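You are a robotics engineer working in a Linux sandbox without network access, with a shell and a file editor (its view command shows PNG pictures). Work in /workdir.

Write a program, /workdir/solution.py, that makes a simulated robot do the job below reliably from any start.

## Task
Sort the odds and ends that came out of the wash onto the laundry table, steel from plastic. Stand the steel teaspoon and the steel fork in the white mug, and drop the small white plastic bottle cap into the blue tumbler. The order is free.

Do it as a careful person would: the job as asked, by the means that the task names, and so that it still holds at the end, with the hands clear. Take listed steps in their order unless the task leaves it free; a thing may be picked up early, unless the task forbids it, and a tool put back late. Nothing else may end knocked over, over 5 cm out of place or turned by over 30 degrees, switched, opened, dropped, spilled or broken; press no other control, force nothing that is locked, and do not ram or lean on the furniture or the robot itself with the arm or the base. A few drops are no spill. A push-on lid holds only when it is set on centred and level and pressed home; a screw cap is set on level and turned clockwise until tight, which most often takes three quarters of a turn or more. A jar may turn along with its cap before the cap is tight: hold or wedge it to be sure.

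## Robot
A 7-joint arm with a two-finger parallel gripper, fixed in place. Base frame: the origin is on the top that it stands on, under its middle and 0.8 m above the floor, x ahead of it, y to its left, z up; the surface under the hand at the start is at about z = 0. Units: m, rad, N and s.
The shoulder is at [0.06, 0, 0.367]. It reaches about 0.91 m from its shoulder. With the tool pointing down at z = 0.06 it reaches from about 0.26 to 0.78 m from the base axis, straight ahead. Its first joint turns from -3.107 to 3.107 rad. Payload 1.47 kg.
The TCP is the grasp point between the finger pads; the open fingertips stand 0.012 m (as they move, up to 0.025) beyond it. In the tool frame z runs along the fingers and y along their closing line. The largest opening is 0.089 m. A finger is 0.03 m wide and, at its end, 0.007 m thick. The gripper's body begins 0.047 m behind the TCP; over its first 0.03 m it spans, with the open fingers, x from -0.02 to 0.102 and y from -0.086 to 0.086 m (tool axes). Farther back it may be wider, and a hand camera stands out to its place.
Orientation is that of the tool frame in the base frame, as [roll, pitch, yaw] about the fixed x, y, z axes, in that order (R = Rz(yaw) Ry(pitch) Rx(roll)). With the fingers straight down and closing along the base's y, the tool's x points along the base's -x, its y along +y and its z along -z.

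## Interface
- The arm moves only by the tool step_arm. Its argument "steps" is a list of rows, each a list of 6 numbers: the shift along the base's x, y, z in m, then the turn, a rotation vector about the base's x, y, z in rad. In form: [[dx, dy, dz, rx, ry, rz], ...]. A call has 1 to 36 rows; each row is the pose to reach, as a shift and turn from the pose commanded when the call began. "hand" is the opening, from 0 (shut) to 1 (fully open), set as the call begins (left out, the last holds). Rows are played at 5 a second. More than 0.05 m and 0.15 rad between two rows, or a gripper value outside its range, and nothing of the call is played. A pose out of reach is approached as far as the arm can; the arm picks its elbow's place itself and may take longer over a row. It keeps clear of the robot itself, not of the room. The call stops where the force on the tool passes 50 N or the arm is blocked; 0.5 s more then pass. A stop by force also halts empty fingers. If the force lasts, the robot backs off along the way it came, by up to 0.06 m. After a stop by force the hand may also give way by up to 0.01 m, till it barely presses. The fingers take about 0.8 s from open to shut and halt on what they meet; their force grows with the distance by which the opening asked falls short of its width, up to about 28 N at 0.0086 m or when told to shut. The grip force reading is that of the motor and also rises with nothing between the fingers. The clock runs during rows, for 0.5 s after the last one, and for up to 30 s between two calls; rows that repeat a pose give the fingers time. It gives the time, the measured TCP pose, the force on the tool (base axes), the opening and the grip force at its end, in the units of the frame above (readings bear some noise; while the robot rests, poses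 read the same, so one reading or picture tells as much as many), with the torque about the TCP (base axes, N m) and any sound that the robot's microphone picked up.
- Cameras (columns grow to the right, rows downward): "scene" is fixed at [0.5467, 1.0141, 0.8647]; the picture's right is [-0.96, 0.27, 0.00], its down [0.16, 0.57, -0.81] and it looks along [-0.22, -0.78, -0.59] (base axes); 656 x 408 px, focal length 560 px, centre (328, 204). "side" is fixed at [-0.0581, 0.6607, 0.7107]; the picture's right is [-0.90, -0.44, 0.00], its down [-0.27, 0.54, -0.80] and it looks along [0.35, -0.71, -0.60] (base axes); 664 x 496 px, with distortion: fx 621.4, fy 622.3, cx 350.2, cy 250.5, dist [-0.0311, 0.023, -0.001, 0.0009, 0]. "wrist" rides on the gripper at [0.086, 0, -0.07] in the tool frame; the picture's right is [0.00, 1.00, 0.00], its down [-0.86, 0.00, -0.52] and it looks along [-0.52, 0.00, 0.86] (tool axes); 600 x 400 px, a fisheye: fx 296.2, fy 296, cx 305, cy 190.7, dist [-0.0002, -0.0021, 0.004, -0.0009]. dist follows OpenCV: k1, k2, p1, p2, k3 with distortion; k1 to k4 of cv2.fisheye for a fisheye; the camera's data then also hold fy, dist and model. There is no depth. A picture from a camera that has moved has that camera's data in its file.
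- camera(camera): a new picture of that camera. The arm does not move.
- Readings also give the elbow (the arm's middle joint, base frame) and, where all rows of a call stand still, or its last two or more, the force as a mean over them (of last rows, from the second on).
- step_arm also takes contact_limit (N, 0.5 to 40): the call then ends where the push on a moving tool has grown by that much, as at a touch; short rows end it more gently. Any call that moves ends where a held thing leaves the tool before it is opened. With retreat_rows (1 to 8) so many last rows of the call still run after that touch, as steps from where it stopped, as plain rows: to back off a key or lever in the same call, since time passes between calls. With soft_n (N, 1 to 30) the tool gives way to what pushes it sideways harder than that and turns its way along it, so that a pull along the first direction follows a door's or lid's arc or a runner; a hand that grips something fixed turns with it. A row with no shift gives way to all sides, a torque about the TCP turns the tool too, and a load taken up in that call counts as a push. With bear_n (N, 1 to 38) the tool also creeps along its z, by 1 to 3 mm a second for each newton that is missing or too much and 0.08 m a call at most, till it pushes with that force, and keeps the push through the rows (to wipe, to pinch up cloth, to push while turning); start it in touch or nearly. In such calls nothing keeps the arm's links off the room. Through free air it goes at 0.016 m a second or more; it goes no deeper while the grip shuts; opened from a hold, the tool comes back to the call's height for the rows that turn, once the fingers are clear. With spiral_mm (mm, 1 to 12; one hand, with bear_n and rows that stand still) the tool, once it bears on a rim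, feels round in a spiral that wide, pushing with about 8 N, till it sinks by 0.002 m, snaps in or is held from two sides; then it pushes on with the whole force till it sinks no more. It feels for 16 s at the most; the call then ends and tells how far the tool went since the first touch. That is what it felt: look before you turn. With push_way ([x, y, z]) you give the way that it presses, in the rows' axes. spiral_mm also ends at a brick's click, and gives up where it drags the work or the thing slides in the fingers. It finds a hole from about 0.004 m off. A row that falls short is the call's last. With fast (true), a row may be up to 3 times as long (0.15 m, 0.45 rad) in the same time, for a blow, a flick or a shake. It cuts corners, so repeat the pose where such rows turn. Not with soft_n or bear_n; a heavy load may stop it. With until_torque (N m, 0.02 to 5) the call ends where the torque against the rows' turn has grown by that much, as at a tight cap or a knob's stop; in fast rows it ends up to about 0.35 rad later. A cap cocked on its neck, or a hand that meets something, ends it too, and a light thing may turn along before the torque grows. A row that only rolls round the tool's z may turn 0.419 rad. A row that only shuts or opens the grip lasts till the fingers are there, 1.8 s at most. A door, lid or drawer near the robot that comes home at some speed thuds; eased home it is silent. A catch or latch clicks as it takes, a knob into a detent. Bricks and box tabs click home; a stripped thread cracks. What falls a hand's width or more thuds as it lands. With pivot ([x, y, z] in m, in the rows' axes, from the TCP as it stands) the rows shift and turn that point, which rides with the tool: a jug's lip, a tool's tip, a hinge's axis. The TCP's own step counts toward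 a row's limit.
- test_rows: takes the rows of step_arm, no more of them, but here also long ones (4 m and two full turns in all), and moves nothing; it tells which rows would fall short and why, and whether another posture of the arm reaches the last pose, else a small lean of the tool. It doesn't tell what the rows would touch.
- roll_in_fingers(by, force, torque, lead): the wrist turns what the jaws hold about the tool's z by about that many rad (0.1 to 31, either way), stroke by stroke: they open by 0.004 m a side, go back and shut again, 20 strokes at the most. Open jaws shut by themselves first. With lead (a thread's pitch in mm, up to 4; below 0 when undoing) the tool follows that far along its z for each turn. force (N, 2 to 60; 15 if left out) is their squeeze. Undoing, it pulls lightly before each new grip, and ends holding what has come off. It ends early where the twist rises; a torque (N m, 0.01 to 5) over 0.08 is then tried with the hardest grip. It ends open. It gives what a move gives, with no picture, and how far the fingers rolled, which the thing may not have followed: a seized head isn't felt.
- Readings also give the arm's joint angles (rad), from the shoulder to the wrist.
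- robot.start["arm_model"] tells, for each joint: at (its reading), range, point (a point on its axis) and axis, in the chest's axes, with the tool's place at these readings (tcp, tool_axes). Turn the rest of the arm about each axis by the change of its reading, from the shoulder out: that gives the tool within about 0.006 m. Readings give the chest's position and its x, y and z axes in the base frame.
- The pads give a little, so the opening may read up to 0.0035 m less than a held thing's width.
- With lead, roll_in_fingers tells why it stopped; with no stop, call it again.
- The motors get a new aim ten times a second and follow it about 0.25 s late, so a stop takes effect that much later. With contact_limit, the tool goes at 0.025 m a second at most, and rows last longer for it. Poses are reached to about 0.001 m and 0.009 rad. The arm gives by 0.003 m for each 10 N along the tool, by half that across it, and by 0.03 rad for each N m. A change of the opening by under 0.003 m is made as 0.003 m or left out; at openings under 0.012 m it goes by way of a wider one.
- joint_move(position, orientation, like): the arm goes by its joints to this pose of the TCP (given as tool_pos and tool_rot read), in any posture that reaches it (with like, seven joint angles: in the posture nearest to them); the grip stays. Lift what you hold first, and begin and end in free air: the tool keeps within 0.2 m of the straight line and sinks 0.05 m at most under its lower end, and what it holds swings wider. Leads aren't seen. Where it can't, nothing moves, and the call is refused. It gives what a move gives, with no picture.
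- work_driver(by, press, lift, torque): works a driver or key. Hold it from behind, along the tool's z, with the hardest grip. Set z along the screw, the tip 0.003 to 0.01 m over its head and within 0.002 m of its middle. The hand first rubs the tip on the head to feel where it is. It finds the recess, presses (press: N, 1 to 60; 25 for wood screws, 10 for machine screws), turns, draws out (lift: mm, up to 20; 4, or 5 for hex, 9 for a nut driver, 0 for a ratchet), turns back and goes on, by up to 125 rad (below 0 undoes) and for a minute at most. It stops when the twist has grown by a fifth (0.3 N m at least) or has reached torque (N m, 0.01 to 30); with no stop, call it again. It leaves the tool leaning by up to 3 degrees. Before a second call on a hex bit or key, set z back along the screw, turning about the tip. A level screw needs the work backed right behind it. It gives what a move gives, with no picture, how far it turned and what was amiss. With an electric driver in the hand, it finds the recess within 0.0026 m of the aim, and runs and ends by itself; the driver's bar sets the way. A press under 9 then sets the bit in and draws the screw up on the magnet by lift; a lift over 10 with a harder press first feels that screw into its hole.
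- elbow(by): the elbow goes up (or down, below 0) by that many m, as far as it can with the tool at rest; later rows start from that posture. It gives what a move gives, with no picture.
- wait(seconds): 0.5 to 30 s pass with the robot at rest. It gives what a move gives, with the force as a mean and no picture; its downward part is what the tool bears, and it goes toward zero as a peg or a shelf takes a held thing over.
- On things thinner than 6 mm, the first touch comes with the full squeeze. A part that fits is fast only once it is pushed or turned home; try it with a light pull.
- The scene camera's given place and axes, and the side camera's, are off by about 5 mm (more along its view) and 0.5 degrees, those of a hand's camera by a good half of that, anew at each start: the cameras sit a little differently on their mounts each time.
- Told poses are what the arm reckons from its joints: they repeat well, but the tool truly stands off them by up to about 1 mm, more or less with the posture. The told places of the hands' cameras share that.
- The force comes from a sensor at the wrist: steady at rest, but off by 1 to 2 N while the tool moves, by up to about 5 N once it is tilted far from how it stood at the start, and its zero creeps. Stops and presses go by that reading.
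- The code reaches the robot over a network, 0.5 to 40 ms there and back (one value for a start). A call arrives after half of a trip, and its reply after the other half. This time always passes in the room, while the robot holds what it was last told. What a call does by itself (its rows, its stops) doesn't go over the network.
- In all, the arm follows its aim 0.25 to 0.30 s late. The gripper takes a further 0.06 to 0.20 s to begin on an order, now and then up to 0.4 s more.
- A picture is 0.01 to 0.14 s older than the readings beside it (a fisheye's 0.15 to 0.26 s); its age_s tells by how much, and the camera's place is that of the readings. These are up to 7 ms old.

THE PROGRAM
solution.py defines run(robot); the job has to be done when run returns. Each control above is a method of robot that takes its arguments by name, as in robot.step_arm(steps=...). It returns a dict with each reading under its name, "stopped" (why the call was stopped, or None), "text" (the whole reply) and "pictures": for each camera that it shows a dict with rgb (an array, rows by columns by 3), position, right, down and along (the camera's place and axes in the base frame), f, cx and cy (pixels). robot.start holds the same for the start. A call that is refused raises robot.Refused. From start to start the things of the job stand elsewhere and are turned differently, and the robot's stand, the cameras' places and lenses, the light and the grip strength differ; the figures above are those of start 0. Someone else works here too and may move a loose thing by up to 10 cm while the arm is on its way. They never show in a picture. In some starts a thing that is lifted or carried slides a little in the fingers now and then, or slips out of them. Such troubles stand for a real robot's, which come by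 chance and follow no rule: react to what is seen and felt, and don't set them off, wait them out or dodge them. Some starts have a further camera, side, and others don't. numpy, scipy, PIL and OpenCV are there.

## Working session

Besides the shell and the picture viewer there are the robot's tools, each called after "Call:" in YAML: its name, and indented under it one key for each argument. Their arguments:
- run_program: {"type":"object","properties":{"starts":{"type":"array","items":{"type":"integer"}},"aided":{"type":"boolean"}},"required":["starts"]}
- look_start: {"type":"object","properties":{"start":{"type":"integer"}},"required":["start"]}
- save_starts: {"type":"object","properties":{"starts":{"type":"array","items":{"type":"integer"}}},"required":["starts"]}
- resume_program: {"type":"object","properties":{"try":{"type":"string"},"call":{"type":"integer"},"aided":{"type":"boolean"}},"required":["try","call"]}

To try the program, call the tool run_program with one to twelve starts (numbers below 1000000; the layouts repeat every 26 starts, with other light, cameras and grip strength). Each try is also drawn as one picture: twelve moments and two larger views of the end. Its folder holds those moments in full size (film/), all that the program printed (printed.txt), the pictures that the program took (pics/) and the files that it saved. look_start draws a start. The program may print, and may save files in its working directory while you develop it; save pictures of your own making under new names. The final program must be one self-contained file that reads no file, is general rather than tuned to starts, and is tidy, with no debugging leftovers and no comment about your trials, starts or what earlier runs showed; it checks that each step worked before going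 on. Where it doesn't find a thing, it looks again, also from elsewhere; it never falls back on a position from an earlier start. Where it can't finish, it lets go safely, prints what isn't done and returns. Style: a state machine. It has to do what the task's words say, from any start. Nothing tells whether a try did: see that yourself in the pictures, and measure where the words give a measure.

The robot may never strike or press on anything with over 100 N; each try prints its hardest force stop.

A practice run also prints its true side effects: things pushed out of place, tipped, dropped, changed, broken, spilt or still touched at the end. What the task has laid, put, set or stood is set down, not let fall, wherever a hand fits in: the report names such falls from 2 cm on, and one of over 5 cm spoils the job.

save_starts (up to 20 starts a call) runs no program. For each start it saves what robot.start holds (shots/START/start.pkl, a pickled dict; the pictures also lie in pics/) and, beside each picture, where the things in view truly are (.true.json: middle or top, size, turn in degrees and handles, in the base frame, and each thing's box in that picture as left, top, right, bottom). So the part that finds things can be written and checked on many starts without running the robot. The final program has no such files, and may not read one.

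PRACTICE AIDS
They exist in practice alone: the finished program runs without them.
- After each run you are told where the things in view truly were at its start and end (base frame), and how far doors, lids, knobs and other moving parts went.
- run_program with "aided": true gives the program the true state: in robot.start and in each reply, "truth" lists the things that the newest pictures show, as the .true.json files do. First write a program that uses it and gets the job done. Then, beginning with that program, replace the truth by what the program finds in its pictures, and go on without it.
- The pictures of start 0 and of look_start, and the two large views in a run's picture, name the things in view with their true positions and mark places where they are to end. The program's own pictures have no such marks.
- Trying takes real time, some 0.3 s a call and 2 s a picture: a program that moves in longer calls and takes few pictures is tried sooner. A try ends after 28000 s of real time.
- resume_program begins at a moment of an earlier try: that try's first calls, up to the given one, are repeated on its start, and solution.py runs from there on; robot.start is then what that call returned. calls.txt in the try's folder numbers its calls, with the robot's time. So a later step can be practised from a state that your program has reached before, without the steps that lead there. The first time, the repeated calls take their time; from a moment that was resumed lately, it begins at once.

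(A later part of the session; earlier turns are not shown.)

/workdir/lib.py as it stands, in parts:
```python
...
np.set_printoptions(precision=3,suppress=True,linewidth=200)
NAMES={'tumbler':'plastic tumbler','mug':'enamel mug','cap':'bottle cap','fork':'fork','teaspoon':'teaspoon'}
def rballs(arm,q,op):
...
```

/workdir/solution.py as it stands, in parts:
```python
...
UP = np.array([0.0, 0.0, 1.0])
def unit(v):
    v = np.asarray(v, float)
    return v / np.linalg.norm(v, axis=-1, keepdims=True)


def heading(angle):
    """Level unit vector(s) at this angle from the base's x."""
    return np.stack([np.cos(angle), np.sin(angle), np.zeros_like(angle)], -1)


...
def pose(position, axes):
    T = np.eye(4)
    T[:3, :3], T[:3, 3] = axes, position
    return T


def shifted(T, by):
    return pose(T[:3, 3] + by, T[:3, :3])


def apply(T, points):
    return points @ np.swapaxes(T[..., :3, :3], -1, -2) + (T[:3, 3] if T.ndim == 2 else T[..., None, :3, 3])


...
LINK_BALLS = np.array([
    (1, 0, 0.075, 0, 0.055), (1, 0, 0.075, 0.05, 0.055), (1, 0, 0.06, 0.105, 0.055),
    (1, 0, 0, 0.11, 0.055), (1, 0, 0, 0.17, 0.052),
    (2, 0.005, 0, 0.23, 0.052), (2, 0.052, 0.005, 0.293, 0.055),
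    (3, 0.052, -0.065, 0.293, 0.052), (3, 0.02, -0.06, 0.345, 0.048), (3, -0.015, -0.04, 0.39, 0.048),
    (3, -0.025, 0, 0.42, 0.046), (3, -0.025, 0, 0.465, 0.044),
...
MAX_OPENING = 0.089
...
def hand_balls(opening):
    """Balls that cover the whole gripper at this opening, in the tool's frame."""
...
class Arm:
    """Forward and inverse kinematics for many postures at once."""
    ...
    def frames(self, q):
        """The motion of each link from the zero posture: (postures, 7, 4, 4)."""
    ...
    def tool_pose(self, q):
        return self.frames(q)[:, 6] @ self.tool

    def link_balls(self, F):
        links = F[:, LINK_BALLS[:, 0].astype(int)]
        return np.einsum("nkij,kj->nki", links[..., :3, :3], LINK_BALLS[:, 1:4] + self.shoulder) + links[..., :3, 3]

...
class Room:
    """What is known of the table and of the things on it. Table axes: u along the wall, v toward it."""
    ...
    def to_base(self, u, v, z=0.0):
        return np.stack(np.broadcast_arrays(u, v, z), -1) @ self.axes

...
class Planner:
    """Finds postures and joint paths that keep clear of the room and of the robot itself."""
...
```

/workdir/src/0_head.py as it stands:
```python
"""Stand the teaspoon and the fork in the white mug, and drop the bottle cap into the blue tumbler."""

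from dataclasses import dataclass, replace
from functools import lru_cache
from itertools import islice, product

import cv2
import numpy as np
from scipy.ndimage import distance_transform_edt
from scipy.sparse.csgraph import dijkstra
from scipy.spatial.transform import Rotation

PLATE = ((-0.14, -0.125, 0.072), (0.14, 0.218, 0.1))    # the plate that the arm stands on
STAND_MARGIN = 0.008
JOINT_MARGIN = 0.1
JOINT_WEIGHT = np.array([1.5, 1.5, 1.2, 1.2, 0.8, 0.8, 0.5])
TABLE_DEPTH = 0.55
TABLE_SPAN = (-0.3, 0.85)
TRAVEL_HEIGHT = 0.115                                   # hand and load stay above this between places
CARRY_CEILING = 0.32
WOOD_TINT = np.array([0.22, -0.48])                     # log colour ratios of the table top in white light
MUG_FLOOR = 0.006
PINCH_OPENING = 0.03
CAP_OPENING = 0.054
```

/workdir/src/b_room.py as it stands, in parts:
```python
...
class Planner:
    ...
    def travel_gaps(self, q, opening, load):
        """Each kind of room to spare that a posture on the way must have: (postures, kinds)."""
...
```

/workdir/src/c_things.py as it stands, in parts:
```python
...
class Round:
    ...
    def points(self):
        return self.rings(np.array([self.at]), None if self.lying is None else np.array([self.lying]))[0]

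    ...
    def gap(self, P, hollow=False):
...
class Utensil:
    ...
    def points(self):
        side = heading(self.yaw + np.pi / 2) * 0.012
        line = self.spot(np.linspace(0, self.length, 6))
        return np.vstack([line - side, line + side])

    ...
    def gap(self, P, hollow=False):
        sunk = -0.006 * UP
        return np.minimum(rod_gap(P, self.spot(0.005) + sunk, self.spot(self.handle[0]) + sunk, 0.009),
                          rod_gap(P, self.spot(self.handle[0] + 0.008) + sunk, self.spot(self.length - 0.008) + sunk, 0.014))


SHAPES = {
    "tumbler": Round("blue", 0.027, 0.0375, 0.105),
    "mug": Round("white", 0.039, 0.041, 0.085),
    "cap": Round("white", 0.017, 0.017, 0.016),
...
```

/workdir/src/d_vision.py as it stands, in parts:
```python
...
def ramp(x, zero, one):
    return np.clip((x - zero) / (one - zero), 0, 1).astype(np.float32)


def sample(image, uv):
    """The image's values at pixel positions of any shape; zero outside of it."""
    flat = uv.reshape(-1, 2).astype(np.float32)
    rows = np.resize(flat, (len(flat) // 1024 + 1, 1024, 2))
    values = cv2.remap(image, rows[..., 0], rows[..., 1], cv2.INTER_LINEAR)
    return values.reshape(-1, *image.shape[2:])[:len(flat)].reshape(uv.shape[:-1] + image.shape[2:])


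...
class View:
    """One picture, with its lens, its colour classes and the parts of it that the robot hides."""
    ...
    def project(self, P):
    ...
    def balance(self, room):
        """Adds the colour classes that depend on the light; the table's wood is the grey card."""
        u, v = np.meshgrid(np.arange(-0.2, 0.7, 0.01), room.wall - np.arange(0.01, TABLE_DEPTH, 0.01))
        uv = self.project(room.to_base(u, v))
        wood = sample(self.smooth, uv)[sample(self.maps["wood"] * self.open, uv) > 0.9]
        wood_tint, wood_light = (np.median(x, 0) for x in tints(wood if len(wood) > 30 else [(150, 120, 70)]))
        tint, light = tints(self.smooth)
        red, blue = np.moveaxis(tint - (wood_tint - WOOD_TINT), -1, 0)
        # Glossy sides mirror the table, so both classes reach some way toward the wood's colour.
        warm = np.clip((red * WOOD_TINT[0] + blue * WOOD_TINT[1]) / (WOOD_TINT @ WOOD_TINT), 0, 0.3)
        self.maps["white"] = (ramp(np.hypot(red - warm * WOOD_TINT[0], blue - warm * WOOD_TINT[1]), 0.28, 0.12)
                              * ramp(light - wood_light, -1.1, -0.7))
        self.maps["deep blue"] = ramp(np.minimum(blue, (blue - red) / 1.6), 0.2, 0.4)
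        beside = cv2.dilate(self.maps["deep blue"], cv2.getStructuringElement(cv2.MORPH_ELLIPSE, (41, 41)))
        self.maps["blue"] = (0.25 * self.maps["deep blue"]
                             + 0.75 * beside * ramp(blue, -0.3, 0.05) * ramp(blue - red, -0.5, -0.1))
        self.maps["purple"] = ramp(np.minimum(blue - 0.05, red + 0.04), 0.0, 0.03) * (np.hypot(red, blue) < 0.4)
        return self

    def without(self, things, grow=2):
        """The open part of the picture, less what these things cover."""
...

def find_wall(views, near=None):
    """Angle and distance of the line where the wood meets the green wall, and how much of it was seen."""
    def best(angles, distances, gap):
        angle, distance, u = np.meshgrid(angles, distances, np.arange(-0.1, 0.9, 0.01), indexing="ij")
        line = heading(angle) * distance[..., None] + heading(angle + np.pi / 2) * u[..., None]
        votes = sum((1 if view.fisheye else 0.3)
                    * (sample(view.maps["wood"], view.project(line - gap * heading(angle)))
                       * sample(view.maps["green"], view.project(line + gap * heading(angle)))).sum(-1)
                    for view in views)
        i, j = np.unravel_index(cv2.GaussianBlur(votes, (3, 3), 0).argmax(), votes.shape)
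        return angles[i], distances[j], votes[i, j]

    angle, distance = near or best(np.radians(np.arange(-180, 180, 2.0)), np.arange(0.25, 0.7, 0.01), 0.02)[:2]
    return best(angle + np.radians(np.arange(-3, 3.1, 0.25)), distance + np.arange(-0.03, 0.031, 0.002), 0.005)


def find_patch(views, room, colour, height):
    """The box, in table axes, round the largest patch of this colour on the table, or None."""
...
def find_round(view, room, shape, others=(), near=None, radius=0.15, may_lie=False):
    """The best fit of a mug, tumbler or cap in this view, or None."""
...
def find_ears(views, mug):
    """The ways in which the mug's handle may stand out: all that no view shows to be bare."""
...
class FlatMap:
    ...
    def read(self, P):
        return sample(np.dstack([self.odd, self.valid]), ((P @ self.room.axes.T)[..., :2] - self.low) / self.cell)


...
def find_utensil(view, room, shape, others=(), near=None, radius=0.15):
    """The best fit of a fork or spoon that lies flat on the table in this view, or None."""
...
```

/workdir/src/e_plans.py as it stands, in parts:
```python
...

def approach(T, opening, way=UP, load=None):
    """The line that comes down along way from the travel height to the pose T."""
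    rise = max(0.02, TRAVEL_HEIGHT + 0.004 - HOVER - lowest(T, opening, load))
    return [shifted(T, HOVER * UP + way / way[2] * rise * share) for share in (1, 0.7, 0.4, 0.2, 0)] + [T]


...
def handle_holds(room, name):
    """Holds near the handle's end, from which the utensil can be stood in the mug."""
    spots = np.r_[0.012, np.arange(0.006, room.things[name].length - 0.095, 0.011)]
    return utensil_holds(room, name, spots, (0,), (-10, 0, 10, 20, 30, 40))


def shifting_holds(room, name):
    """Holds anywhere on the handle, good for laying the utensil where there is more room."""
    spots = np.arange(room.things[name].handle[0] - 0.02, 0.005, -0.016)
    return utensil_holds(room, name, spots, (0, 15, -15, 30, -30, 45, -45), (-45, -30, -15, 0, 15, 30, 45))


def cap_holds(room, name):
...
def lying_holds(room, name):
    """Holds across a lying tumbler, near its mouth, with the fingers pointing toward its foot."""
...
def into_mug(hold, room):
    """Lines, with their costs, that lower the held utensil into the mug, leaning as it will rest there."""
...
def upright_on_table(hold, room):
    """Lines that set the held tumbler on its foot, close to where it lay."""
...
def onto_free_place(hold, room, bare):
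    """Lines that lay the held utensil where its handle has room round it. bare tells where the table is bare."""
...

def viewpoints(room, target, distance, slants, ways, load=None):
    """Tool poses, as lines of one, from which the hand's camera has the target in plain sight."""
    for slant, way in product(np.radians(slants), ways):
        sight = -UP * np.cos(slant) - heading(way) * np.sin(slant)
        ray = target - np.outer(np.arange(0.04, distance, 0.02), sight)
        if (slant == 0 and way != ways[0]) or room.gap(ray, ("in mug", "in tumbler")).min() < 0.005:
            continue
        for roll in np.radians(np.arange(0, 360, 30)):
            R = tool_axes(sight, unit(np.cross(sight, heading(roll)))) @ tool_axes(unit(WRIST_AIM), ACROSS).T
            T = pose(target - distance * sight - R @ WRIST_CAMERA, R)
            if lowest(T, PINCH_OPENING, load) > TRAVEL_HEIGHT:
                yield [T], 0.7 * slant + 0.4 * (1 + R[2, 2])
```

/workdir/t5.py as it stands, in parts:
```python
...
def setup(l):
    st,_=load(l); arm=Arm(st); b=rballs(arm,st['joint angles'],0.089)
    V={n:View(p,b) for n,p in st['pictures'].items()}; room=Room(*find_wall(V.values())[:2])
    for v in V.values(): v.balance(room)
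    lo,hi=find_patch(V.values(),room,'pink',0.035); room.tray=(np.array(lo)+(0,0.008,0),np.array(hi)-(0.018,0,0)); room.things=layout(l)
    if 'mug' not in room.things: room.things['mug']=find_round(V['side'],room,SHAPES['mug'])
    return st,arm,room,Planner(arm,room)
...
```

```bash
cd /workdir; python - <<'E'
p='/workdir/src/e_plans.py'; s=open(p).read()
s=s.replace('def viewpoints(room, target, distance, slants, ways, load=None):','def viewpoints(room, target, distance, slants, ways, load=None, skip=()):')
s=s.replace('room.gap(ray, ("in mug", "in tumbler")).min() < 0.005','room.gap(ray, ("in mug", *skip)).min() < 0.005')
open(p,'w').write(s)
p='/workdir/src/d_vision.py'; s=open(p).read()
s=s.replace('''        self.maps["purple"] = ramp(np.minimum(blue - 0.05, red + 0.04), 0.0, 0.03) * (np.hypot(red, blue) < 0.4)
''','')
s=s.replace('''

def find_wall(''','''
    def share_seen(self, thing, others=()):
        return sample(self.without(others), self.project(thing.points())).mean()

    def error_at(self, point):
        """How far off a place that is read from this view may be."""
        return 0.011 * np.sum((point - self.position) ** 2) / self.position[2]


def find_wall(''')
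s+='''

def find(view, room, name, others, near=None, radius=0.15):
    """The thing of this name where the view clearly shows it, or None."""
    shape = SHAPES[name]
    if isinstance(shape, Utensil):
        fit, needed = find_utensil(view, room, shape, others, near, radius), 0.74
    else:
        fit, needed = find_round(view, room, shape, others, near, radius, may_lie=name == "tumbler"), 0.42
    if fit is None or fit.score < needed:
        return None
    fit = replace(fit, error=view.error_at(fit.middle) / view.share_seen(fit, others).clip(0.3, 1))
    return replace(fit, ears=find_ears([view], fit)) if name == "mug" else fit
'''
open(p,'w').write(s)
p='/workdir/src/0_head.py'; s=open(p).read()
s=s.replace("from dataclasses","from collections import Counter\nfrom dataclasses").replace("from functools","from enum import Enum, auto\nfrom functools")
open(p,'w').write(s)
E
cat > src/f_body.py <<'E'
# ---------------------------------------------------------------- moving

class Setback(Exception):
    """A step that did not go as planned."""


class Body:
    """The robot's controls, with its newest readings."""

    def __init__(self, robot):
        self.robot, self.reading, self.arm = robot, robot.start, Arm(robot.start)

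    @property
    def q(self):
        return np.array(self.reading["joint angles"])

    @property
    def tool(self):
        return pose(self.reading["tool_pos"], Rotation.from_euler("xyz", self.reading["tool_rot"]).as_matrix())

    @property
    def width(self):
        return self.reading["grip_width"]

    def balls(self, load=None):
        """Balls that cover the arm, the hand and its load as they stand."""
        hand = hand_balls(self.width) if load is None else np.vstack([hand_balls(self.width), load])
        return np.vstack([np.c_[self.arm.link_balls(self.arm.frames(self.q))[0], LINK_BALLS[:, 4]],
                          np.c_[apply(self.tool, hand[:, :3]), hand[:, 3]]])

    def call(self, control, **arguments):
        """Works a control. Gives why it stopped short, or None."""
        try:
            self.reading = {**self.reading, **getattr(self.robot, control)(**arguments)}
        except self.robot.Refused as refusal:
            raise Setback(f"{control} was refused: {refusal}") from None
        return self.reading["stopped"]

    def picture(self, camera):
        self.call("wait", seconds=0.5)
        self.call("camera", camera=camera)
        return self.reading["pictures"][camera]

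    def grip(self, opening):
        self.call("step_arm", steps=[[0.0] * 6], hand=min(1.0, opening / MAX_OPENING))

    def slide(self, goals, step=0.015, **options):
        """Straight through these tool poses, step metres a row. Gives why it stopped short, or None."""
        start = self.tool
        corners = [np.zeros(6)] + [np.r_[T[:3, 3] - start[:3, 3],
                                         Rotation.from_matrix(T[:3, :3] @ start[:3, :3].T).as_rotvec()] for T in goals]
        lengths = np.linalg.norm(np.diff(corners, axis=0) * (1, 1, 1, 0.3, 0.3, 0.3), axis=1)
        step = max(step, lengths.sum() / (36 - len(goals)))
        rows = [np.linspace(a, b, int(length / step) + 2)[1:] for a, b, length in zip(corners, corners[1:], lengths)]
        return self.call("step_arm", steps=np.vstack(rows).tolist(), **options)

    def move(self, goals, **options):
        """Like slide, for a move that has to arrive."""
        stopped = self.slide(goals, **options)
        if stopped or np.linalg.norm(self.tool[:3, 3] - goals[-1][:3, 3]) > 0.004:
            raise Setback(f"the hand did not arrive: {stopped or 'out of reach'}")

    def swing(self, route):
        """By the joints through these postures."""
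        for goal in route:
            for q in np.linspace(self.q, goal, int(np.abs(goal - self.q).max() / 1.2) + 2)[1:]:
                T = self.arm.tool_pose(q)[0]
                stopped = self.call("joint_move", position=T[:3, 3].tolist(), like=q.tolist(),
                                    orientation=Rotation.from_matrix(T[:3, :3]).as_euler("xyz").tolist())
                if stopped or np.linalg.norm(self.tool[:3, 3] - T[:3, 3]) > 0.01:
                    raise Setback(f"the arm did not arrive: {stopped or 'out of reach'}")
E
cat > src/g_job.py <<'E'
# ---------------------------------------------------------------- the job

class State(Enum):
    SURVEY = auto()       # look over the table
    CHOOSE = auto()       # pick the next thing to work on
    INSPECT = auto()      # look at it from close by
    APPROACH = auto()     # bring the hand over it
    GRASP = auto()        # go down, shut the jaws and lift
    AIM = auto()          # look at the mug or tumbler that it is meant for
    DELIVER = auto()      # put it in there
    SET_DOWN = auto()     # stand it up, or lay it where it can be taken better
    VERIFY = auto()       # see that it is in
    RECOVER = auto()      # come back to free air after a setback
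    FINISH = auto()       # take the hand away and report


GOALS = {"cap": "tumbler", "teaspoon": "mug", "fork": "mug"}
VESSELS = ("tumbler", "mug")
MAX_SETBACKS = 8
ALL_WAYS = np.radians(np.arange(0, 360, 30))


class Job:
    """The state machine. Each state is the method of its name, and gives the next state."""

    def __init__(self, robot):
        self.body = Body(robot)
        views = [View(picture, self.body.balls()) for picture in robot.start["pictures"].values()]
        self.room = Room(*find_wall(views)[:2])
        self.planner = Planner(self.body.arm, self.room)
        self.fixed_cameras = [camera for camera in robot.start["pictures"] if camera != "wrist"]
        self.views = [view.balance(self.room) for view in views]
        self.room.tray = find_patch(views, self.room, "pink", 0.035)
        self.name = None              # the thing in work
        self.hold = None              # how it is, or is about to be, held
        self.holding = False
        self.shifting = False         # whether it has to be set down again first
        self.way_out = []             # the poses that lead from the work back to free air
        self.placed = set()
        self.setbacks = Counter()
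        for view in sorted(views, key=lambda view: not view.fisheye):
            self.observe(view)

    def run(self):
        state = State.SURVEY
        while state is not None:
            try:
                state = getattr(self, state.name.lower())()
            except Setback as setback:
                print(f"{self.name or 'start'}, {state.name.lower()}: {setback}")
                self.setbacks[self.name] += 1
                state = State.RECOVER if sum(self.setbacks.values()) < 5 * MAX_SETBACKS else None

    # ---- looking

    @property
    def load(self):
        return self.hold.balls if self.holding else None

    def look(self, camera="wrist"):
        return View(self.body.picture(camera), self.body.balls(self.load)).balance(self.room)

    def observe(self, view):
        """Brings the loose things' places up to date. Gives the names of those that the view shows."""
        things, seen, others = self.room.things, set(), []
        for name in SHAPES:
            if name in self.placed or (self.holding and name == self.name):
                continue
            old = things.get(name)
            new = old and find(view, self.room, name, others, old.at, 0.015 + 2 * old.error)
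            if old and not new and view.error_at(old.middle) < 0.006 and view.share_seen(old, others) > 0.9:
                old = things.pop(name) and None
            if not old:
                new = find(view, self.room, name, others)
            if new:
                seen.add(name)
                things[name] = merged(old, new)
            if name in things:
                others.append(new or old)
        return seen

    def watch(self, target, distance, slants=(0, 15, 30), ways=ALL_WAYS, skip=()):
        """Brings the hand's camera before the target and looks. Gives the view, and what it shows."""
        for extra in (0, 0.06, 0.12):
            if self.reach(viewpoints(self.room, target, distance + extra, slants, ways, self.load, skip)):
                view = self.look()
                self.views = [view] + self.views[:5]
                return view, self.observe(view)
        return None, set()

    def close_look(self, name):
        """Whether the thing is where it was thought to be, or near; its place is then known well."""
        for slants in ((0, 15, 30, 45), (35,)):
            if name in self.room.things:
                thing = self.room.things[name]
                distance = 0.27 if name in VESSELS else 0.25
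                if name in self.watch(thing.middle, distance, slants, skip=(name,))[1]:
                    return True
        self.room.things.pop(name, None)
        return False

    def bare(self, points):
        """Whether some view shows plain wood at all these points."""
        return np.max([sample(view.maps["wood"], view.project(points)) for view in self.views if view.fisheye],
                      0, initial=0).min() > 0.3

    # ---- moving

    def options(self, candidates, opening, load, skip=(), near=None):
        """The candidates, each a line or a hold with its cost, that the arm can run; each with its postures."""
        candidates = list(candidates)
        lines = [plan.line if isinstance(plan, Hold) else plan for plan, _ in candidates]
        for i, postures in self.planner.options(lines, [cost for _, cost in candidates],
                                                self.body.q if near is None else near, opening, load, skip):
            yield candidates[i][0], postures

    def travel(self, posture):
        """Goes through free air to this posture, if there is a way."""
        route = self.planner.route(self.body.q, posture, self.body.width, self.load)
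        if route is not None:
            self.body.swing(route)
            self.check_grip()
        return route is not None

    def reach(self, candidates, opening=None, skip=()):
        """Goes to the beginning of the best of these lines, and gives it; None if there is none."""
        for line, postures in islice(self.options(candidates, opening or self.body.width, self.load, skip), 4):
            if self.travel(postures[0]):
                return line
        return None

    def check_grip(self):
        if self.holding and self.body.width < self.least_width:
            self.holding = False
            raise Setback("it slipped out of the fingers")

    @property
    def least_width(self):
        """The opening under which the jaws are empty."""
        return 0.001 if isinstance(self.hold.thing, Utensil) else self.squeeze + 0.001

    @property
    def squeeze(self):
        """The opening to ask for: shut on steel, a little under its width on thin plastic."""
        return 0.0 if isinstance(self.hold.thing, Utensil) else self.hold.width - 0.006

    @property
    def opening(self):
        """The opening with which the fingers go round the thing in work."""
        return {"cap": CAP_OPENING, "tumbler": MAX_OPENING}.get(self.name, PINCH_OPENING)

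    def descend(self, line, feel, beyond):
        """Runs the line, feeling its way over the last stretch and a little beyond. Gives whether it touched."""
        self.way_out = line[-2::-1]
        end, way = line[-1], unit(line[-1][:3, 3] - line[-2][:3, 3])
        self.body.move(line[:-1] + [shifted(end, -way * feel)], contact_limit=5.0)
        self.check_grip()
        return bool(self.body.slide([shifted(end, way * beyond)], step=0.0015, contact_limit=2.0))

    def rise(self):
        """Back along the line to free air."""
        ahead = [T for T in self.way_out if T[2, 3] > self.body.tool[2, 3]]
        if ahead:
            self.body.move(ahead)
        self.way_out = []

    def let_go(self):
        self.body.grip(self.opening)
        self.holding = False
        self.body.call("wait", seconds=0.5)
        self.rise()

    # ---- the states

    def survey(self):
        def unsure():
            return [name for name in SHAPES if name not in self.placed and not (self.holding and name == self.name)
                    and (name not in self.room.things or self.room.things[name].error > 0.009)]

        for u, from_wall, slants in ((0.25, 0.2, (0, 15)), (0.27, 0.36, (0, 15)), (0.1, 0.14, (0, 15, 30)),
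                                     (0.45, 0.15, (0, 15, 30)), (0.15, 0.3, (45,))):
            view, _ = self.watch(self.room.to_base(u, self.room.wall - from_wall), 0.36, slants)
            if not unsure():
                break
        return State.AIM if self.holding else State.CHOOSE

    def choose(self):
        tumbler = self.room.things.get("tumbler")
        todo = ["tumbler" if name == "cap" and tumbler and tumbler.lying is not None else name
                for name in GOALS if name not in self.placed]
        todo = [name for name in todo if self.setbacks[name] < MAX_SETBACKS]
        if not todo:
            return State.FINISH
        self.name = min(todo, key=lambda name: self.setbacks[name] // 4)
        return State.INSPECT

    def inspect(self):
        if not (self.close_look(self.name) and all(name in self.room.things for name in VESSELS)):
            self.setbacks[self.name] += 1
            return State.SURVEY
        return State.APPROACH

    def holds(self):
        """The ways to take the thing in work, best first, with their postures and whether they only shift it."""
        name, room = self.name, self.room
        if name in ("cap", "tumbler"):
            candidates = cap_holds(room, name) if name == "cap" else lying_holds(room, name)
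            for hold, postures in islice(self.options(candidates, self.opening, None, (name,)), 4):
                yield hold, postures, name == "tumbler"
            return
        for hold, postures in islice(self.options(handle_holds(room, name), self.opening, None, (name,)), 8):
            if next(self.options(into_mug(hold, room), self.opening, hold.balls, (name, "in mug"), postures[0]), None):
                yield hold, postures, False
        for hold, postures in islice(self.options(shifting_holds(room, name), self.opening, None, (name,)), 4):
            yield hold, postures, True

    def approach(self):
        self.body.grip(self.opening)
        for self.hold, postures, self.shifting in self.holds():
            if self.travel(postures[0]):
                break
        else:
            raise Setback("the hand has no way to it")
        before = dict(self.room.things)
        self.observe(self.look())
        for name, old in before.items():
            new = self.room.things.get(name)
            if new is None or np.abs(new.points() - old.points()).max() > 0.004 + old.error + new.error:
                raise Setback(f"the {name} is not where it was")
        return State.GRASP

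    def grasp(self):
        line = self.hold.line
        if isinstance(self.hold.thing, Utensil):
            self.descend(line, 0.006, 0.006)
            line[-1] = self.body.tool
            self.body.move([shifted(line[-1], 0.0007 * UP)])
        else:
            self.descend(line, 0.006, 0.0)
        self.body.grip(self.squeeze)
        if not self.least_width < self.body.width < self.hold.width + 0.004:
            raise Setback(f"the jaws shut to {self.body.width:.4f} m, not to {self.hold.width:.4f} m")
        self.holding = True
        del self.room.things[self.name]
        self.rise()
        self.check_grip()
        return State.SET_DOWN if self.shifting else State.AIM

    def aim(self):
        if not self.close_look(GOALS[self.name]):
            self.setbacks[self.name] += 1
            return State.SURVEY if self.setbacks[self.name] < MAX_SETBACKS else State.RECOVER
        return State.DELIVER

    def deliver(self):
        vessel = GOALS[self.name]
        lines = (over_tumbler if self.name == "cap" else into_mug)(self.hold, self.room)
        line = self.reach(lines, self.opening, ("in " + vessel,))
        if not line:
            raise Setback(f"the hand has no way to the {vessel}")
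        self.descend(line, 0.012, 0.0)
        if self.body.tool[2, 3] - line[-1][2, 3] > 0.03:
            raise Setback(f"it is stuck high in the {vessel}")
        self.check_grip()
        self.let_go()
        self.placed.add(self.name)
        if vessel == "mug":
            top, bottom = apply(line[-1], self.hold.spine)
            self.room.standing[self.name] = np.arctan2(*(top - bottom)[1::-1])
        return State.VERIFY

    def set_down(self):
        if self.name == "tumbler":
            lines = upright_on_table(self.hold, self.room)
        else:
            lines = onto_free_place(self.hold, self.room, self.bare)
        line = self.reach(lines, self.opening)
        if not line:
            raise Setback("there is no free place for it")
        self.descend(line, 0.012, 0.008)
        self.room.things[self.name] = self.hold.set_down_at(self.body.tool)
        self.let_go()
        return State.CHOOSE

    def verify(self):
        vessel = self.room.things[GOALS[self.name]]
        self.watch(vessel.middle, 0.3, (0, 15), skip=(GOALS[self.name],))
        return State.CHOOSE

    def recover(self):
        if not self.holding and self.way_out:
            self.body.grip(self.opening)
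        self.rise()
        self.check_grip()
        if self.holding:
            return State.SET_DOWN if self.shifting else State.AIM
        return State.CHOOSE

    def finish(self):
        for name, vessel in GOALS.items():
            if name not in self.placed:
                print(f"Not done: the {name} is not in the {vessel}.")


def run(robot):
    Job(robot).run()
E
python - <<'E'
p='/workdir/src/c_things.py'; s=open(p).read()
s=s.replace('''

SHAPES = {''','''

def merged(old, new):
    """What is known of a thing after a new look at it."""
    if old is None or np.linalg.norm(new.middle - old.middle) > old.error + new.error:
        return new
    best = new if new.error < 1.3 * old.error else old
    if isinstance(best, Round):
        return replace(best, ears=tuple(way for way in new.ears if way in old.ears) or new.ears)
    return best


SHAPES = {''')
open(p,'w').write(s)
p='/workdir/src/e_plans.py'; s=open(p).read()
s=s.replace('''

def approach(T''','''
    def set_down_at(self, T):
        """The thing as it lies, or stands, when the tool lets go of it at this pose."""
        top, bottom = apply(T, self.spine)
        moved = replace(self.thing, at=tuple((top + bottom)[:2] / 2), error=0.01)
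        if isinstance(moved, Utensil):
            return replace(moved, yaw=np.arctan2(*(bottom - top)[1::-1]))
        return replace(moved, lying=None)


def approach(T''')
open(p,'w').write(s)
E
cat > build.py <<'E'
import glob,sys
parts=[open(f).read().rstrip('\n') for f in sorted(glob.glob('/workdir/src/*.py'))]
s='\n\n\n'.join(parts)+'\n'
for f in sys.argv[1:]: s+='\n\n'+open(f).read()
open('/workdir/solution.py','w').write(s)
E
cat > devlog.py <<'E'
# development logging (never part of the final program)
import time as _t, pickle as _p, traceback as _tb
np.set_printoptions(precision=4,suppress=True,linewidth=200)
_N={'tumbler':'plastic tumbler','mug':'enamel mug','cap':'bottle cap','fork':'fork','teaspoon':'teaspoon'}
_L=open('log.txt','w'); _J={'n':0,'pic':0,'truth':{}}
def _log(*a): print(*a,file=_L,flush=True)
_call=Body.call
def _c(self,control,**k):
    r=_call(self,control,**k); _J['n']+=1; R=self.reading; job=_J.get('job')
    tr={n:t for t in R.get('truth',[]) for n,m in _N.items() if t['name']==m}
    for n,t in tr.items():
        o=_J['truth'].get(n)
        if o and np.linalg.norm(np.subtract(o['centre'],t['centre']))>0.004 and not(job and job.holding and job.name==n): _log('   MOVED',n,o['centre'],'->',t['centre'],t['yaw'],t['tilt'])
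    _J['truth'].update(tr)
    if control!='wait':
        extra=''
        if job and job.holding and job.name in tr:
            t=tr[job.name]; c=apply(np.linalg.inv(self.tool),np.array(t['centre'])); extra=f" inhand off={(c-job.hold.spine.mean(0))*1000}"
        odd=[x for x in R if x not in _J.setdefault('keys',set(R))]
        for x in odd: extra+=f' {x}: {R.pop(x)}'
        _log(f"  {_J['n']} {control} {k.get('camera','')}{k.get('hand','')} cl={k.get('contact_limit','')} t={R['time']:.1f} p={np.array(R['tool_pos'])} f={np.array(R['contact_force'])} m={np.array(R['moment'])} w={R['grip_width']} g={R['grasp_force']}",
             ('dq=%.2f'%np.abs(self.q-k['like']).max()) if 'like' in k else '',str(r)[:90] if r else '',extra)
    return r
Body.call=_c
_obs=Job.observe
def _o(self,view):
    t0=_t.time(); seen=_obs(self,view); out=[]
    for n,t in self.room.things.items():
        tr=_J['truth'].get(n); e=''
        if tr:
            c=np.array(tr['centre'])[:2]
            if n=='mug': c=c-0.0147*heading(np.radians(tr['yaw']))[:2]; e=f" ears{len(t.ears)}{'' if any(np.cos(w-np.radians(tr['yaw']))>0.98 for w in t.ears) else 'MISS'}"
            e=f" d={np.linalg.norm(c-t.at)*1000:.1f}"+e
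            if isinstance(t,Utensil): e+=f" dy={(np.degrees(t.yaw)-tr['yaw']+180)%360-180:.0f}"
        out.append(f"{'*' if n in seen else ''}{n} s={t.score:.2f} e={t.error*1000:.1f}{e}"+('' if tr else f' {np.array(t.at)}'))
    _log('   OBS',' | '.join(out),f'{_t.time()-t0:.1f}s'); return seen
Job.observe=_o
_look=Job.look
def _lk(self,camera='wrist'):
    v=_look(self,camera)
    _p.dump(dict(picture=self.body.reading['pictures'][camera],balls=self.body.balls(self.load),room=self.room.__dict__|{'things':{n:t.__dict__ for n,t in self.room.things.items()}},truth=dict(_J['truth']),state=_J.get('state'),name=self.name,tool=self.body.tool,
        spine=self.hold.spine if self.holding else None,placed=set(self.placed),camera=camera),open(f"look_{_J['n']:03d}.pkl",'wb'))
    return v
Job.look=_lk
def _wrap(name):
    f=getattr(Job,name)
    def g(self):
        _J['job']=self; _J['state']=name; _log('STATE',name,self.name)
        try: r=f(self)
        except Setback as e: _log('SETBACK',e); raise
        if name=='approach' and self.hold:
            T=self.hold.line[-1]; u=self.hold.thing
            if isinstance(u,Utensil): a=heading(u.yaw); _log(f'   HOLD pitch {np.degrees(np.arcsin(T[:3,2]@a)):.0f}{"B" if T[:3,0]@a>0 else "A"} w={self.hold.width:.4f} shift={self.shifting} spine={self.hold.spine.ravel()}')
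        return r
    setattr(Job,name,g)
for _s in State: _wrap(_s.name.lower())
def run(robot):
    _J['truth'].update({n:t for t in robot.start.get('truth',[]) for n,m in _N.items() if t['name']==m})
    Job(robot).run()
E
python build.py devlog.py; python -c "import solution"; rm -f log.txt
```

```text
(no output)
```

Call:
run_program:
  starts: [1]
  aided: true

```text
start 1: the program ran to its end; ended at 48 s after 58 calls; force stops 0; side effects: red bottle cap is still touched; picture: runs/009_start1/film.png
truly, at the start (base frame, m): teaspoon middle [0.388, -0.06, 0.002], turned 69.0 degrees; mug top [0.54, -0.022, 0.004], turned 68.0 degrees; fork middle [0.2, 0.122, 0.002], turned 127.0 degrees; bottle cap middle [0.21, -0.025, 0.008], turned -139.0 degrees; plastic tumbler middle [0.305, 0.137, 0.053], turned -89.0 degrees; pillowcase middle [0.524, 0.399, 0.009], its own corners [[0.508, 0.184, 0.009], [0.722, 0.393, 0.015], [0.545, 0.593, 0.009], [0.331, 0.385, 0.011]], 100% lying open
truly, at the end (base frame, m): teaspoon middle [0.388, -0.06, 0.002], turned 69.0 degrees; mug top [0.54, -0.022, 0.004], turned 68.0 degrees; fork middle [0.2, 0.122, 0.002], turned 127.0 degrees; bottle cap middle [0.354, -0.06, 0.15], turned -129.0 degrees; plastic tumbler middle [0.305, 0.137, 0.053], turned -89.0 degrees; enamel mug middle [0.545, -0.008, 0.043], turned 68.0 degrees; peg jaw middle [0.171, -0.236, 0.009], turned to -0.0 degrees (shut 0.0, open 18.0); clothes peg middle [0.165, -0.23, 0.009], turned 48.0 degrees; peg jaw middle [0.15, -0.214, 0.009], turned to -0.0 degrees (shut 0.0, open 18.0); peg jaw middle [0.187, -0.253, 0.009], turned to -0.0 degrees (shut 0.0, open 18.0); clothes peg middle [0.194, -0.259, 0.009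], turned -131.0 degrees; clothes peg middle [0.143, -0.208, 0.009], turned 48.0 degrees; clothes peg middle [0.208, -0.274, 0.009], turned 49.0 degrees; clothes peg middle [0.128, -0.193, 0.009], turned -132.0 degrees; peg jaw middle [0.215, -0.28, 0.009], turned to -0.0 degrees (shut 0.0, open 18.0); peg jaw middle [0.121, -0.187, 0.009], turned to -0.0 degrees (shut 0.0, open 18.0)
truly, parts that move: peg jaw turns from 0 (shut) to 18 (open) degrees: -0 at the start, -0 to -0 on the way, -0 at the end; peg jaw turns from 0 (shut) to 18 (open) degrees: -0 at the start, -0 to -0 on the way, -0 at the end; peg jaw turns from 0 (shut) to 18 (open) degrees: -0 at the start, -0 to -0 on the way, -0 at the end; peg jaw turns from 0 (shut) to 18 (open) degrees: -0 at the start, -0 to -0 on the way, -0 at the end; peg jaw turns from 0 (shut) to 18 (open) degrees: -0 at the start, -0 to -0 on the way, -0 at the end; peg jaw turns from 0 (shut) to 18 (open) degrees: -0 at the start, -0 to -0 on the way, -0 at the end
 nothing moved
cap, aim: joint_move was refused: it found no way there; nothing moved
cap, aim: joint_move was refused: it found no way there; nothing moved
cap, aim: joint_move was refused: it found no way there; nothing moved
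cap, aim: joint_move was refused: it found no way there; nothing moved
cap, aim: joint_move was refused: it found no way there; nothing moved
cap, aim: joint_move was refused: it found no way there; nothing moved
cap, aim: joint_move was refused: it found no way there; nothing moved
cap, aim: joint_move was refused: it found no way there; nothing moved
cap, aim: joint_move was refused: it found no way there; nothing moved
cap, aim: joint_move was refused: it found no way there; nothing moved
cap, aim: joint_move was refused: it found no way there; nothing moved
cap, aim: joint_move was refused: it found no way there; nothing moved
cap, aim: joint_move was refused: it found no way there; nothing moved
cap, aim: joint_move was refused: it found no way there; nothing moved
cap, aim: joint_move was refused: it found no way there; nothing moved
cap, aim: joint_move was refused: it found no way there; nothing moved
cap, aim: joint_move was refused: it found no way there; nothing moved
cap, aim: joint_move was refused: it found no way there; nothing moved
cap, aim: joint_move was refused: it found no way there; nothing moved
cap, aim: joint_move was refused: it found no way there; nothing moved
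cap, aim: joint_move was refused: it found no way there; nothing moved
cap, aim: joint_move was refused: it found no way there; nothing moved
cap, aim: joint_move was refused: it found no way there; nothing moved
cap, aim: joint_move was refused: it found no way there; nothing moved
cap, aim: joint_move was refused: it found no way there; nothing moved
cap, aim: joint_move was refused: it found no way there; nothing moved
cap, aim: joint_move was refused: it found no way there; nothing moved
cap, aim: joint_move was refused: it found no way there; nothing moved
cap, aim: joint_move was refused: it found no way there; nothing moved
cap, aim: joint_move was refused: it found no way there; nothing moved
cap, aim: joint_move was refused: it found no way there; nothing moved
cap, aim: joint_move was refused: it found no way there; nothing moved
cap, aim: joint_move was refused: it found no way there; nothing moved
cap, aim: joint_move was refused: it found no way there; nothing moved
cap, aim: joint_move was refused: it found no way there; nothing moved
```

```bash
cd /workdir; ls runs/009_start1 | head -20; head -60 runs/009_start1/log.txt | cut -c1-230; tail -3 runs/009_start1/calls.txt | cut -c1-500
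```

```text
calls.txt
film
film.png
log.txt
look_003.pkl
look_006.pkl
look_013.pkl
pics
printed.txt
solution.py
   OBS *tumbler s=0.71 e=5.0 d=1.3 | *mug s=0.89 e=9.6 [ 0.5405 -0.0246] | *cap s=0.96 e=8.5 d=1.2 | *teaspoon s=0.93 e=9.7 d=2.3 dy=-1 1.9s
   OBS *tumbler s=0.71 e=5.0 d=1.3 | *mug s=0.71 e=11.0 [ 0.5326 -0.0183] | *cap s=0.96 e=8.5 d=1.2 | *teaspoon s=0.93 e=9.7 d=2.3 dy=-1 1.3s
   OBS *tumbler s=0.71 e=5.0 d=1.3 | *mug s=0.71 e=11.0 [ 0.5326 -0.0183] | *cap s=0.96 e=8.5 d=1.2 | *teaspoon s=0.93 e=9.7 d=2.3 dy=-1 | *fork s=0.90 e=13.1 d=8.0 dy=-0 1.3s
STATE survey None
  1 joint_move  cl= t=7.8 p=[ 0.3499 -0.0522  0.2634] f=[ 0.2  0.3 -0.1] m=[-0.01  0.03  0.02] w=0.0887 g=0.1 dq=0.02  
  3 camera wrist cl= t=8.8 p=[ 0.3499 -0.0523  0.2634] f=[ 0.1  0.4 -0.2] m=[-0.02  0.02  0.03] w=0.0887 g=0.1    mean force: [0.14, 0.27, -0.16] taken: 
   OBS tumbler s=0.71 e=5.0 d=1.3 | *mug s=0.83 e=4.2 d=3.8 ears10 | *cap s=0.93 e=4.4 d=1.8 | *teaspoon s=0.92 e=4.1 d=3.7 dy=-0 | *fork s=0.91 e=5.0 d=3.0 dy=-0 0.7s
STATE choose None
STATE inspect cap
  4 joint_move  cl= t=11.8 p=[ 0.2776 -0.0203  0.1561] f=[ 0.4  0.4 -0.1] m=[-0.04  0.05  0.  ] w=0.0887 g=0.2 dq=0.03  
  6 camera wrist cl= t=12.8 p=[ 0.2775 -0.0201  0.1561] f=[ 0.5  0.3 -0.1] m=[-0.03  0.06  0.01] w=0.0887 g=0.1    mean force: [0.41, 0.38, -0.1] taken: 
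   OBS tumbler s=0.71 e=5.0 d=1.3 | mug s=0.83 e=4.2 d=3.8 ears10 | *cap s=0.97 e=2.8 d=1.7 | *teaspoon s=0.91 e=4.8 d=4.5 dy=-1 | *fork s=0.91 e=4.2 d=3.7 dy=-0 0.8s
STATE approach cap
  7 step_arm 0.6067415730337079 cl= t=14.8 p=[ 0.2775 -0.0201  0.156 ] f=[ 0.5  0.3 -0.2] m=[-0.03  0.06  0.  ] w=0.0541 g=0.1    mean force: [0.41, 0.38, -0.08] joints allow a turn about the tool's z of: [5.585, -0.524]
  8 joint_move  cl= t=16.7 p=[ 0.3117 -0.0406  0.153 ] f=[-0.1  0.4 -0.1] m=[-0.04 -0.01  0.01] w=0.0541 g=0.0 dq=0.10  
  9 joint_move  cl= t=18.7 p=[0.4474 0.0026 0.1487] f=[-0.1  0.6 -0.2] m=[-0.08 -0.01 -0.01] w=0.0541 g=0.0 dq=0.27  
  10 joint_move  cl= t=20.6 p=[ 0.2749 -0.0633  0.1635] f=[0.1 0.2 0. ] m=[-0.06  0.01 -0.04] w=0.0541 g=0.0 dq=0.01  
  11 joint_move  cl= t=22.0 p=[ 0.2164 -0.0245  0.1445] f=[0.1 0.2 0. ] m=[-0.03  0.   -0.01] w=0.0541 g=0.0 dq=0.02  
  13 camera wrist cl= t=23.0 p=[ 0.2164 -0.0246  0.1445] f=[ 0.3  0.1 -0.1] m=[-0.01  0.03 -0.02] w=0.0541 g=0.2    mean force: [0.21, 0.11, 0.0] taken: 
   OBS tumbler s=0.71 e=5.0 d=1.3 | mug s=0.83 e=4.2 d=3.8 ears10 | *cap s=0.98 e=2.6 d=3.4 | teaspoon s=0.91 e=4.8 d=4.5 dy=-1 | *fork s=0.83 e=4.0 d=3.6 dy=-1 0.7s
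STATE grasp cap
  14 step_arm  cl=5.0 t=28.7 p=[ 0.2166 -0.0245  0.038 ] f=[0.  0.3 0.2] m=[-0.04 -0.03  0.01] w=0.0541 g=0.0    joints allow a turn about the tool's z of: [6.283, -1.047]
  15 step_arm  cl=2.0 t=30.2 p=[ 0.2166 -0.0248  0.0317] f=[ 0.2  0.1 -0.1] m=[-0.02  0.02  0.  ] w=0.0541 g=0.1    joints allow a turn about the tool's z of: [6.283, -1.047]
  16 step_arm 0.31460674157303375 cl= t=31.9 p=[ 0.2167 -0.0247  0.0317] f=[0.2 0.3 0. ] m=[-0.05  0.01  0.  ] w=0.034 g=16.7    mean force: [0.24, 0.26, 0.14] joints allow a turn about the tool's z of: [6.283, -1.047]
  17 step_arm  cl= t=34.5 p=[ 0.2168 -0.0248  0.1445] f=[ 0.   0.2 -0.5] m=[-0.02  0.03 -0.01] w=0.034 g=16.6    inhand off=[-0.6804 -0.2574  0.0743] joints allow a turn about the tool's z of: [6.283, -1.047]
STATE aim cap
  18 joint_move  cl= t=36.6 p=[ 0.3514 -0.055   0.1743] f=[-0.1  0.3  0. ] m=[-0.06 -0.02  0.  ] w=0.034 g=16.6 dq=0.02   inhand off=[-0.7397  0.3454  0.803 ]
SETBACK joint_move was refused: it found no way there; nothing moved
STATE recover cap
STATE aim cap
SETBACK joint_move was refused: it found no way there; nothing moved
STATE recover cap
STATE aim cap
SETBACK joint_move was refused: it found no way there; nothing moved
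STATE recover cap
STATE aim cap
SETBACK joint_move was refused: it found no way there; nothing moved
STATE recover cap
STATE aim cap
SETBACK joint_move was refused: it found no way there; nothing moved
STATE recover cap
STATE aim cap
SETBACK joint_move was refused: it found no way there; nothing moved
STATE recover cap
STATE aim cap
SETBACK joint_move was refused: it found no way there; nothing moved
STATE recover cap
STATE aim cap
SETBACK joint_move was refused: it found no way there; nothing moved
STATE recover cap
STATE aim cap
SETBACK joint_move was refused: it found no way there; nothing moved
STATE recover cap
STATE aim cap
SETBACK joint_move was refused: it found no way there; nothing moved
STATE recover cap
STATE aim cap
SETBACK joint_move was refused: it found no way there; nothing moved
STATE recover cap
STATE aim cap
16 31.9 s step_arm
17 34.5 s step_arm
18 36.6 s joint_move
```

```bash
cd /workdir; python - <<'E'
p='/workdir/devlog.py'; s=open(p).read()
s=s.replace("""    r=_call(self,control,**k); _J['n']+=1;""","""    try: r=_call(self,control,**k)
    except Setback as e:
        _log('   REFUSED',control,'q',self.q,'->',np.array(k.get('like',0)),np.array(k.get('position',0))); raise
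    _J['n']+=1;""")
s=s.replace("""odd=[x for x in R if x not in _J.setdefault('keys',set(R))]""","""odd=[x for x in R if x not in _J.setdefault('keys',set(R)) and x not in('mean force','taken') and not x.startswith('joints allow')]""")
s=s.replace("def run(robot):","def print(*a,**k):\n    __import__('builtins').print(*a,**k) if k or _J.setdefault('pr',[]).append(1) or len(_J['pr'])<8 else None\ndef run(robot):")
open(p,'w').write(s)
E
cat > probe.py <<'E'
def run(robot):
    b=Body(robot); print('q',b.q)
    room=Room(np.radians(-45),0.448); pl=Planner(b.arm,room)
    room.things={'tumbler':replace(SHAPES['tumbler'],at=(0.305,0.137)),'mug':replace(SHAPES['mug'],at=(0.54,-0.022))}
    c=list(viewpoints(room,room.things['tumbler'].middle,0.27,(0,15,30,45),ALL_WAYS,None,('tumbler',)))
    for i,p in islice(pl.options([x[0] for x in c],[x[1] for x in c],b.q,0.034),3):
        q=p[0]; T=b.arm.tool_pose(q)[0]; print('goal',q,T[:3,3],Rotation.from_matrix(T[:3,:3]).as_euler('xyz'))
        print(b.arm.tool_pose(np.linspace(b.q,q,8))[:,:3,3])
        for sh in (1,0.5,0.25):
            try: b.swing([b.q+sh*(q-b.q)]); print('ok',sh,b.q); break
            except Setback as e: print(sh,e)
E
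python build.py devlog.py probe.py
```

```text
(no output)
```

Call:
resume_program:
  try: "009_start1"
  call: 18

```text
start 1: the program ran to its end; ended at 44 s after 8 calls; force stops 0; side effects: red bottle cap is still touched; picture: runs/010_start1/film.png
truly, at the start (base frame, m): teaspoon middle [0.388, -0.06, 0.002], turned 69.0 degrees; mug top [0.54, -0.022, 0.004], turned 68.0 degrees; fork middle [0.2, 0.122, 0.002], turned 127.0 degrees; bottle cap middle [0.21, -0.025, 0.008], turned -139.0 degrees; plastic tumbler middle [0.305, 0.137, 0.053], turned -89.0 degrees; pillowcase middle [0.524, 0.399, 0.009], its own corners [[0.508, 0.184, 0.009], [0.722, 0.393, 0.015], [0.545, 0.593, 0.009], [0.331, 0.385, 0.011]], 100% lying open
truly, at the end (base frame, m): teaspoon middle [0.388, -0.06, 0.002], turned 69.0 degrees; mug top [0.54, -0.022, 0.004], turned 68.0 degrees; fork middle [0.2, 0.122, 0.002], turned 127.0 degrees; bottle cap middle [0.264, 0.137, 0.204], turned -144.0 degrees; plastic tumbler middle [0.305, 0.137, 0.053], turned -89.0 degrees; enamel mug middle [0.545, -0.008, 0.043], turned 68.0 degrees; peg jaw middle [0.121, -0.187, 0.009], turned to -0.0 degrees (shut 0.0, open 18.0); clothes peg middle [0.128, -0.193, 0.009], turned -132.0 degrees; clothes peg middle [0.143, -0.208, 0.009], turned 48.0 degrees; peg jaw middle [0.15, -0.214, 0.009], turned to -0.0 degrees (shut 0.0, open 18.0); clothes peg middle [0.165, -0.23, 0.009], turned 48.0 degrees; pillowcase middle [0.524, 0.399, 0.009], its own corners [[0.508, 0.184, 0.009], [0.722, 0.393, 0.015], [0.545, 0.593, 0.009], [0.331, 0.385, 0.011]], 100% lying open; peg jaw middle [0.171, -0.236, 0.009], turned to -0.0 degrees (shut 0.0, open 18.0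)
truly, parts that move: peg jaw turns from 0 (shut) to 18 (open) degrees: -0 at the start, -0 to -0 on the way, -0 at the end; peg jaw turns from 0 (shut) to 18 (open) degrees: -0 at the start, -0 to -0 on the way, -0 at the end; peg jaw turns from 0 (shut) to 18 (open) degrees: -0 at the start, -0 to -0 on the way, -0 at the end; peg jaw turns from 0 (shut) to 18 (open) degrees: -0 at the start, -0 to -0 on the way, -0 at the end; peg jaw turns from 0 (shut) to 18 (open) degrees: -0 at the start, -0 to -0 on the way, -0 at the end; peg jaw turns from 0 (shut) to 18 (open) degrees: -0 at the start, -0 to -0 on the way, -0 at the end; peg jaw turns from 0 (shut) to 18 (open) degrees: -0 at the start, -0 to -0 on the way, -0 at the end
q [-0.909  0.442  1.155  2.381  2.293 -0.902 -2.611]
goal [ 0.1906 -0.3543 -0.1032  2.7101  0.373   0.9799 -2.2375] [0.332  0.0902 0.2257] [-3.1416 -0.3787  2.0944]
[[ 0.3515 -0.0556  0.1741]
 [ 0.4252 -0.0677  0.165 ]
 [ 0.4857 -0.0501  0.1765]
 [ 0.5175 -0.0091  0.195 ]
 [ 0.5132  0.0396  0.2108]
 [ 0.4745  0.0794  0.22  ]
 [ 0.4102  0.0981  0.2238]
 [ 0.332   0.0902  0.2257]]
1 joint_move was refused: it found no way there; nothing moved
0.5 joint_move was refused: it found no way there; nothing moved
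ok 0.25 [-0.628  0.237  0.829  2.463  1.826 -0.422 -2.529]
goal [-0.1252 -0.1618  0.318   2.5023  0.3273  1.1118 -2.6296] [0.3518 0.11   0.2257] [ 3.1416 -0.3787  2.618 ]
```

```bash
cd /workdir; cat runs/010_start1/printed.txt | tail -5; cat runs/010_start1/log.txt | cut -c1-200; cat > t8.py <<'E'
from lib import *
st,_=load(1); arm=Arm(st)
def sig(q):
    F=arm.frames(q); T=F[:,6]@arm.tool
    axes = np.einsum("nkij,kj->nki", F[..., :3, :3], arm.axes)
    points = np.einsum("nkij,kj->nki", F[..., :3, :3], arm.points) + F[..., :3, 3]
    J = np.concatenate([np.cross(axes, T[:, None, :3, 3] - points), 0.2 * axes], 2)
    return np.linalg.svd(J,compute_uv=False)[:,-1]
a=np.array([-0.909,0.442,1.155,2.381,2.293,-0.902,-2.611]); b=np.array([0.1906,-0.3543,-0.1032,2.7101,0.373,0.9799,-2.2375])
print(sig(np.linspace(a,b,13))); print(arm.low,arm.high)
E
python t8.py
```

```text
 [ 0.332   0.0902  0.2257]]
1 joint_move was refused: it found no way there; nothing moved
0.5 joint_move was refused: it found no way there; nothing moved
ok 0.25 [-0.628  0.237  0.829  2.463  1.826 -0.422 -2.529]
goal [-0.1252 -0.1618  0.318   2.5023  0.3273  1.1118 -2.6296] [0.3518 0.11   0.2257] [ 3.1416 -0.3787  2.618 ]
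   REFUSED joint_move q [-0.909  0.442  1.155  2.381  2.293 -0.902 -2.611] -> [-0.3592  0.0439  0.5259  2.5455  1.333   0.0389 -2.4243] [0.52   0.0154 0.2036]
   REFUSED joint_move q [-0.909  0.442  1.155  2.381  2.293 -0.902 -2.611] -> [-0.3592  0.0439  0.5259  2.5455  1.333   0.0389 -2.4243] [0.52   0.0154 0.2036]
  1 joint_move  cl= t=38.1 p=[ 0.4724 -0.0577  0.1728] f=[0.7 0.4 0.1] m=[-0.06  0.1  -0.03] w=0.034 g=16.9 dq=0.01  
   REFUSED joint_move q [-0.628  0.237  0.829  2.463  1.826 -0.422 -2.529] -> [-0.3766  0.0376  0.5735  2.4826  1.0766  0.3449 -2.5793] [0.5207 0.1056 0.2146]
   REFUSED joint_move q [-0.628  0.237  0.829  2.463  1.826 -0.422 -2.529] -> [-0.3766  0.0376  0.5735  2.4826  1.0766  0.3449 -2.5793] [0.5207 0.1056 0.2146]
  2 joint_move  cl= t=39.4 p=[0.5351 0.0213 0.1981] f=[0.4 0.3 0.4] m=[-0.05  0.05  0.02] w=0.034 g=17.3 dq=0.01  
  3 joint_move  cl= t=41.8 p=[0.4281 0.1048 0.2292] f=[ 0.1  0.3 -0.2] m=[-0.05  0.01  0.  ] w=0.034 g=16.6 dq=0.03  
  4 joint_move  cl= t=43.6 p=[0.2518 0.1368 0.2255] f=[0.3 0.5 0. ] m=[-0.07  0.05 -0.01] w=0.034 g=17.2 dq=0.02  
[0.066 0.058 0.04  0.023 0.008 0.006 0.018 0.031 0.044 0.06  0.077 0.096 0.108]
[-2.954 -1.925 -2.954  0.048 -2.954 -1.558 -2.954] [2.954 1.959 2.954 3.059 2.954 3.007 2.954]
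```

```bash
cd /workdir; cat > probe.py <<'E'
def run(robot):
    job=Job(robot); b=job.body; pl=job.planner; rng=np.random.default_rng(1); out=[]
    job.survey()
    centre=np.array([0,0.1,0,2.4,0,0.5,0]); spread=np.array([0.6,0.3,0.7,0.3,1.4,0.7,1.5])
    while len(out)<260:
        g=np.clip(centre+spread*rng.normal(size=7),b.arm.low,b.arm.high); d=g-b.q; g=b.q+d*min(1,rng.uniform(0.5,1.6)/np.abs(d).max())
        gaps=pl.travel_gaps(np.linspace(b.q,g,30),0.089,None)
        if gaps[3:].min()<0.0 or gaps[8:,:2].min()<0.03: continue
        T=b.arm.tool_pose(g)[0]; q0=b.q; t0=b.reading['time']
        try:
            r=_call(b,"joint_move",position=T[:3,3].tolist(),like=g.tolist(),orientation=Rotation.from_matrix(T[:3,:3]).as_euler("xyz").tolist()); out.append((q0,g,b.q,r,b.reading['time']-t0))
            if r: break
        except Setback as e: out.append((q0,g,None,str(e),0))
    _p.dump(out,open('jm.pkl','wb'))
E
python build.py devlog.py probe.py
```

```text
(no output)
```

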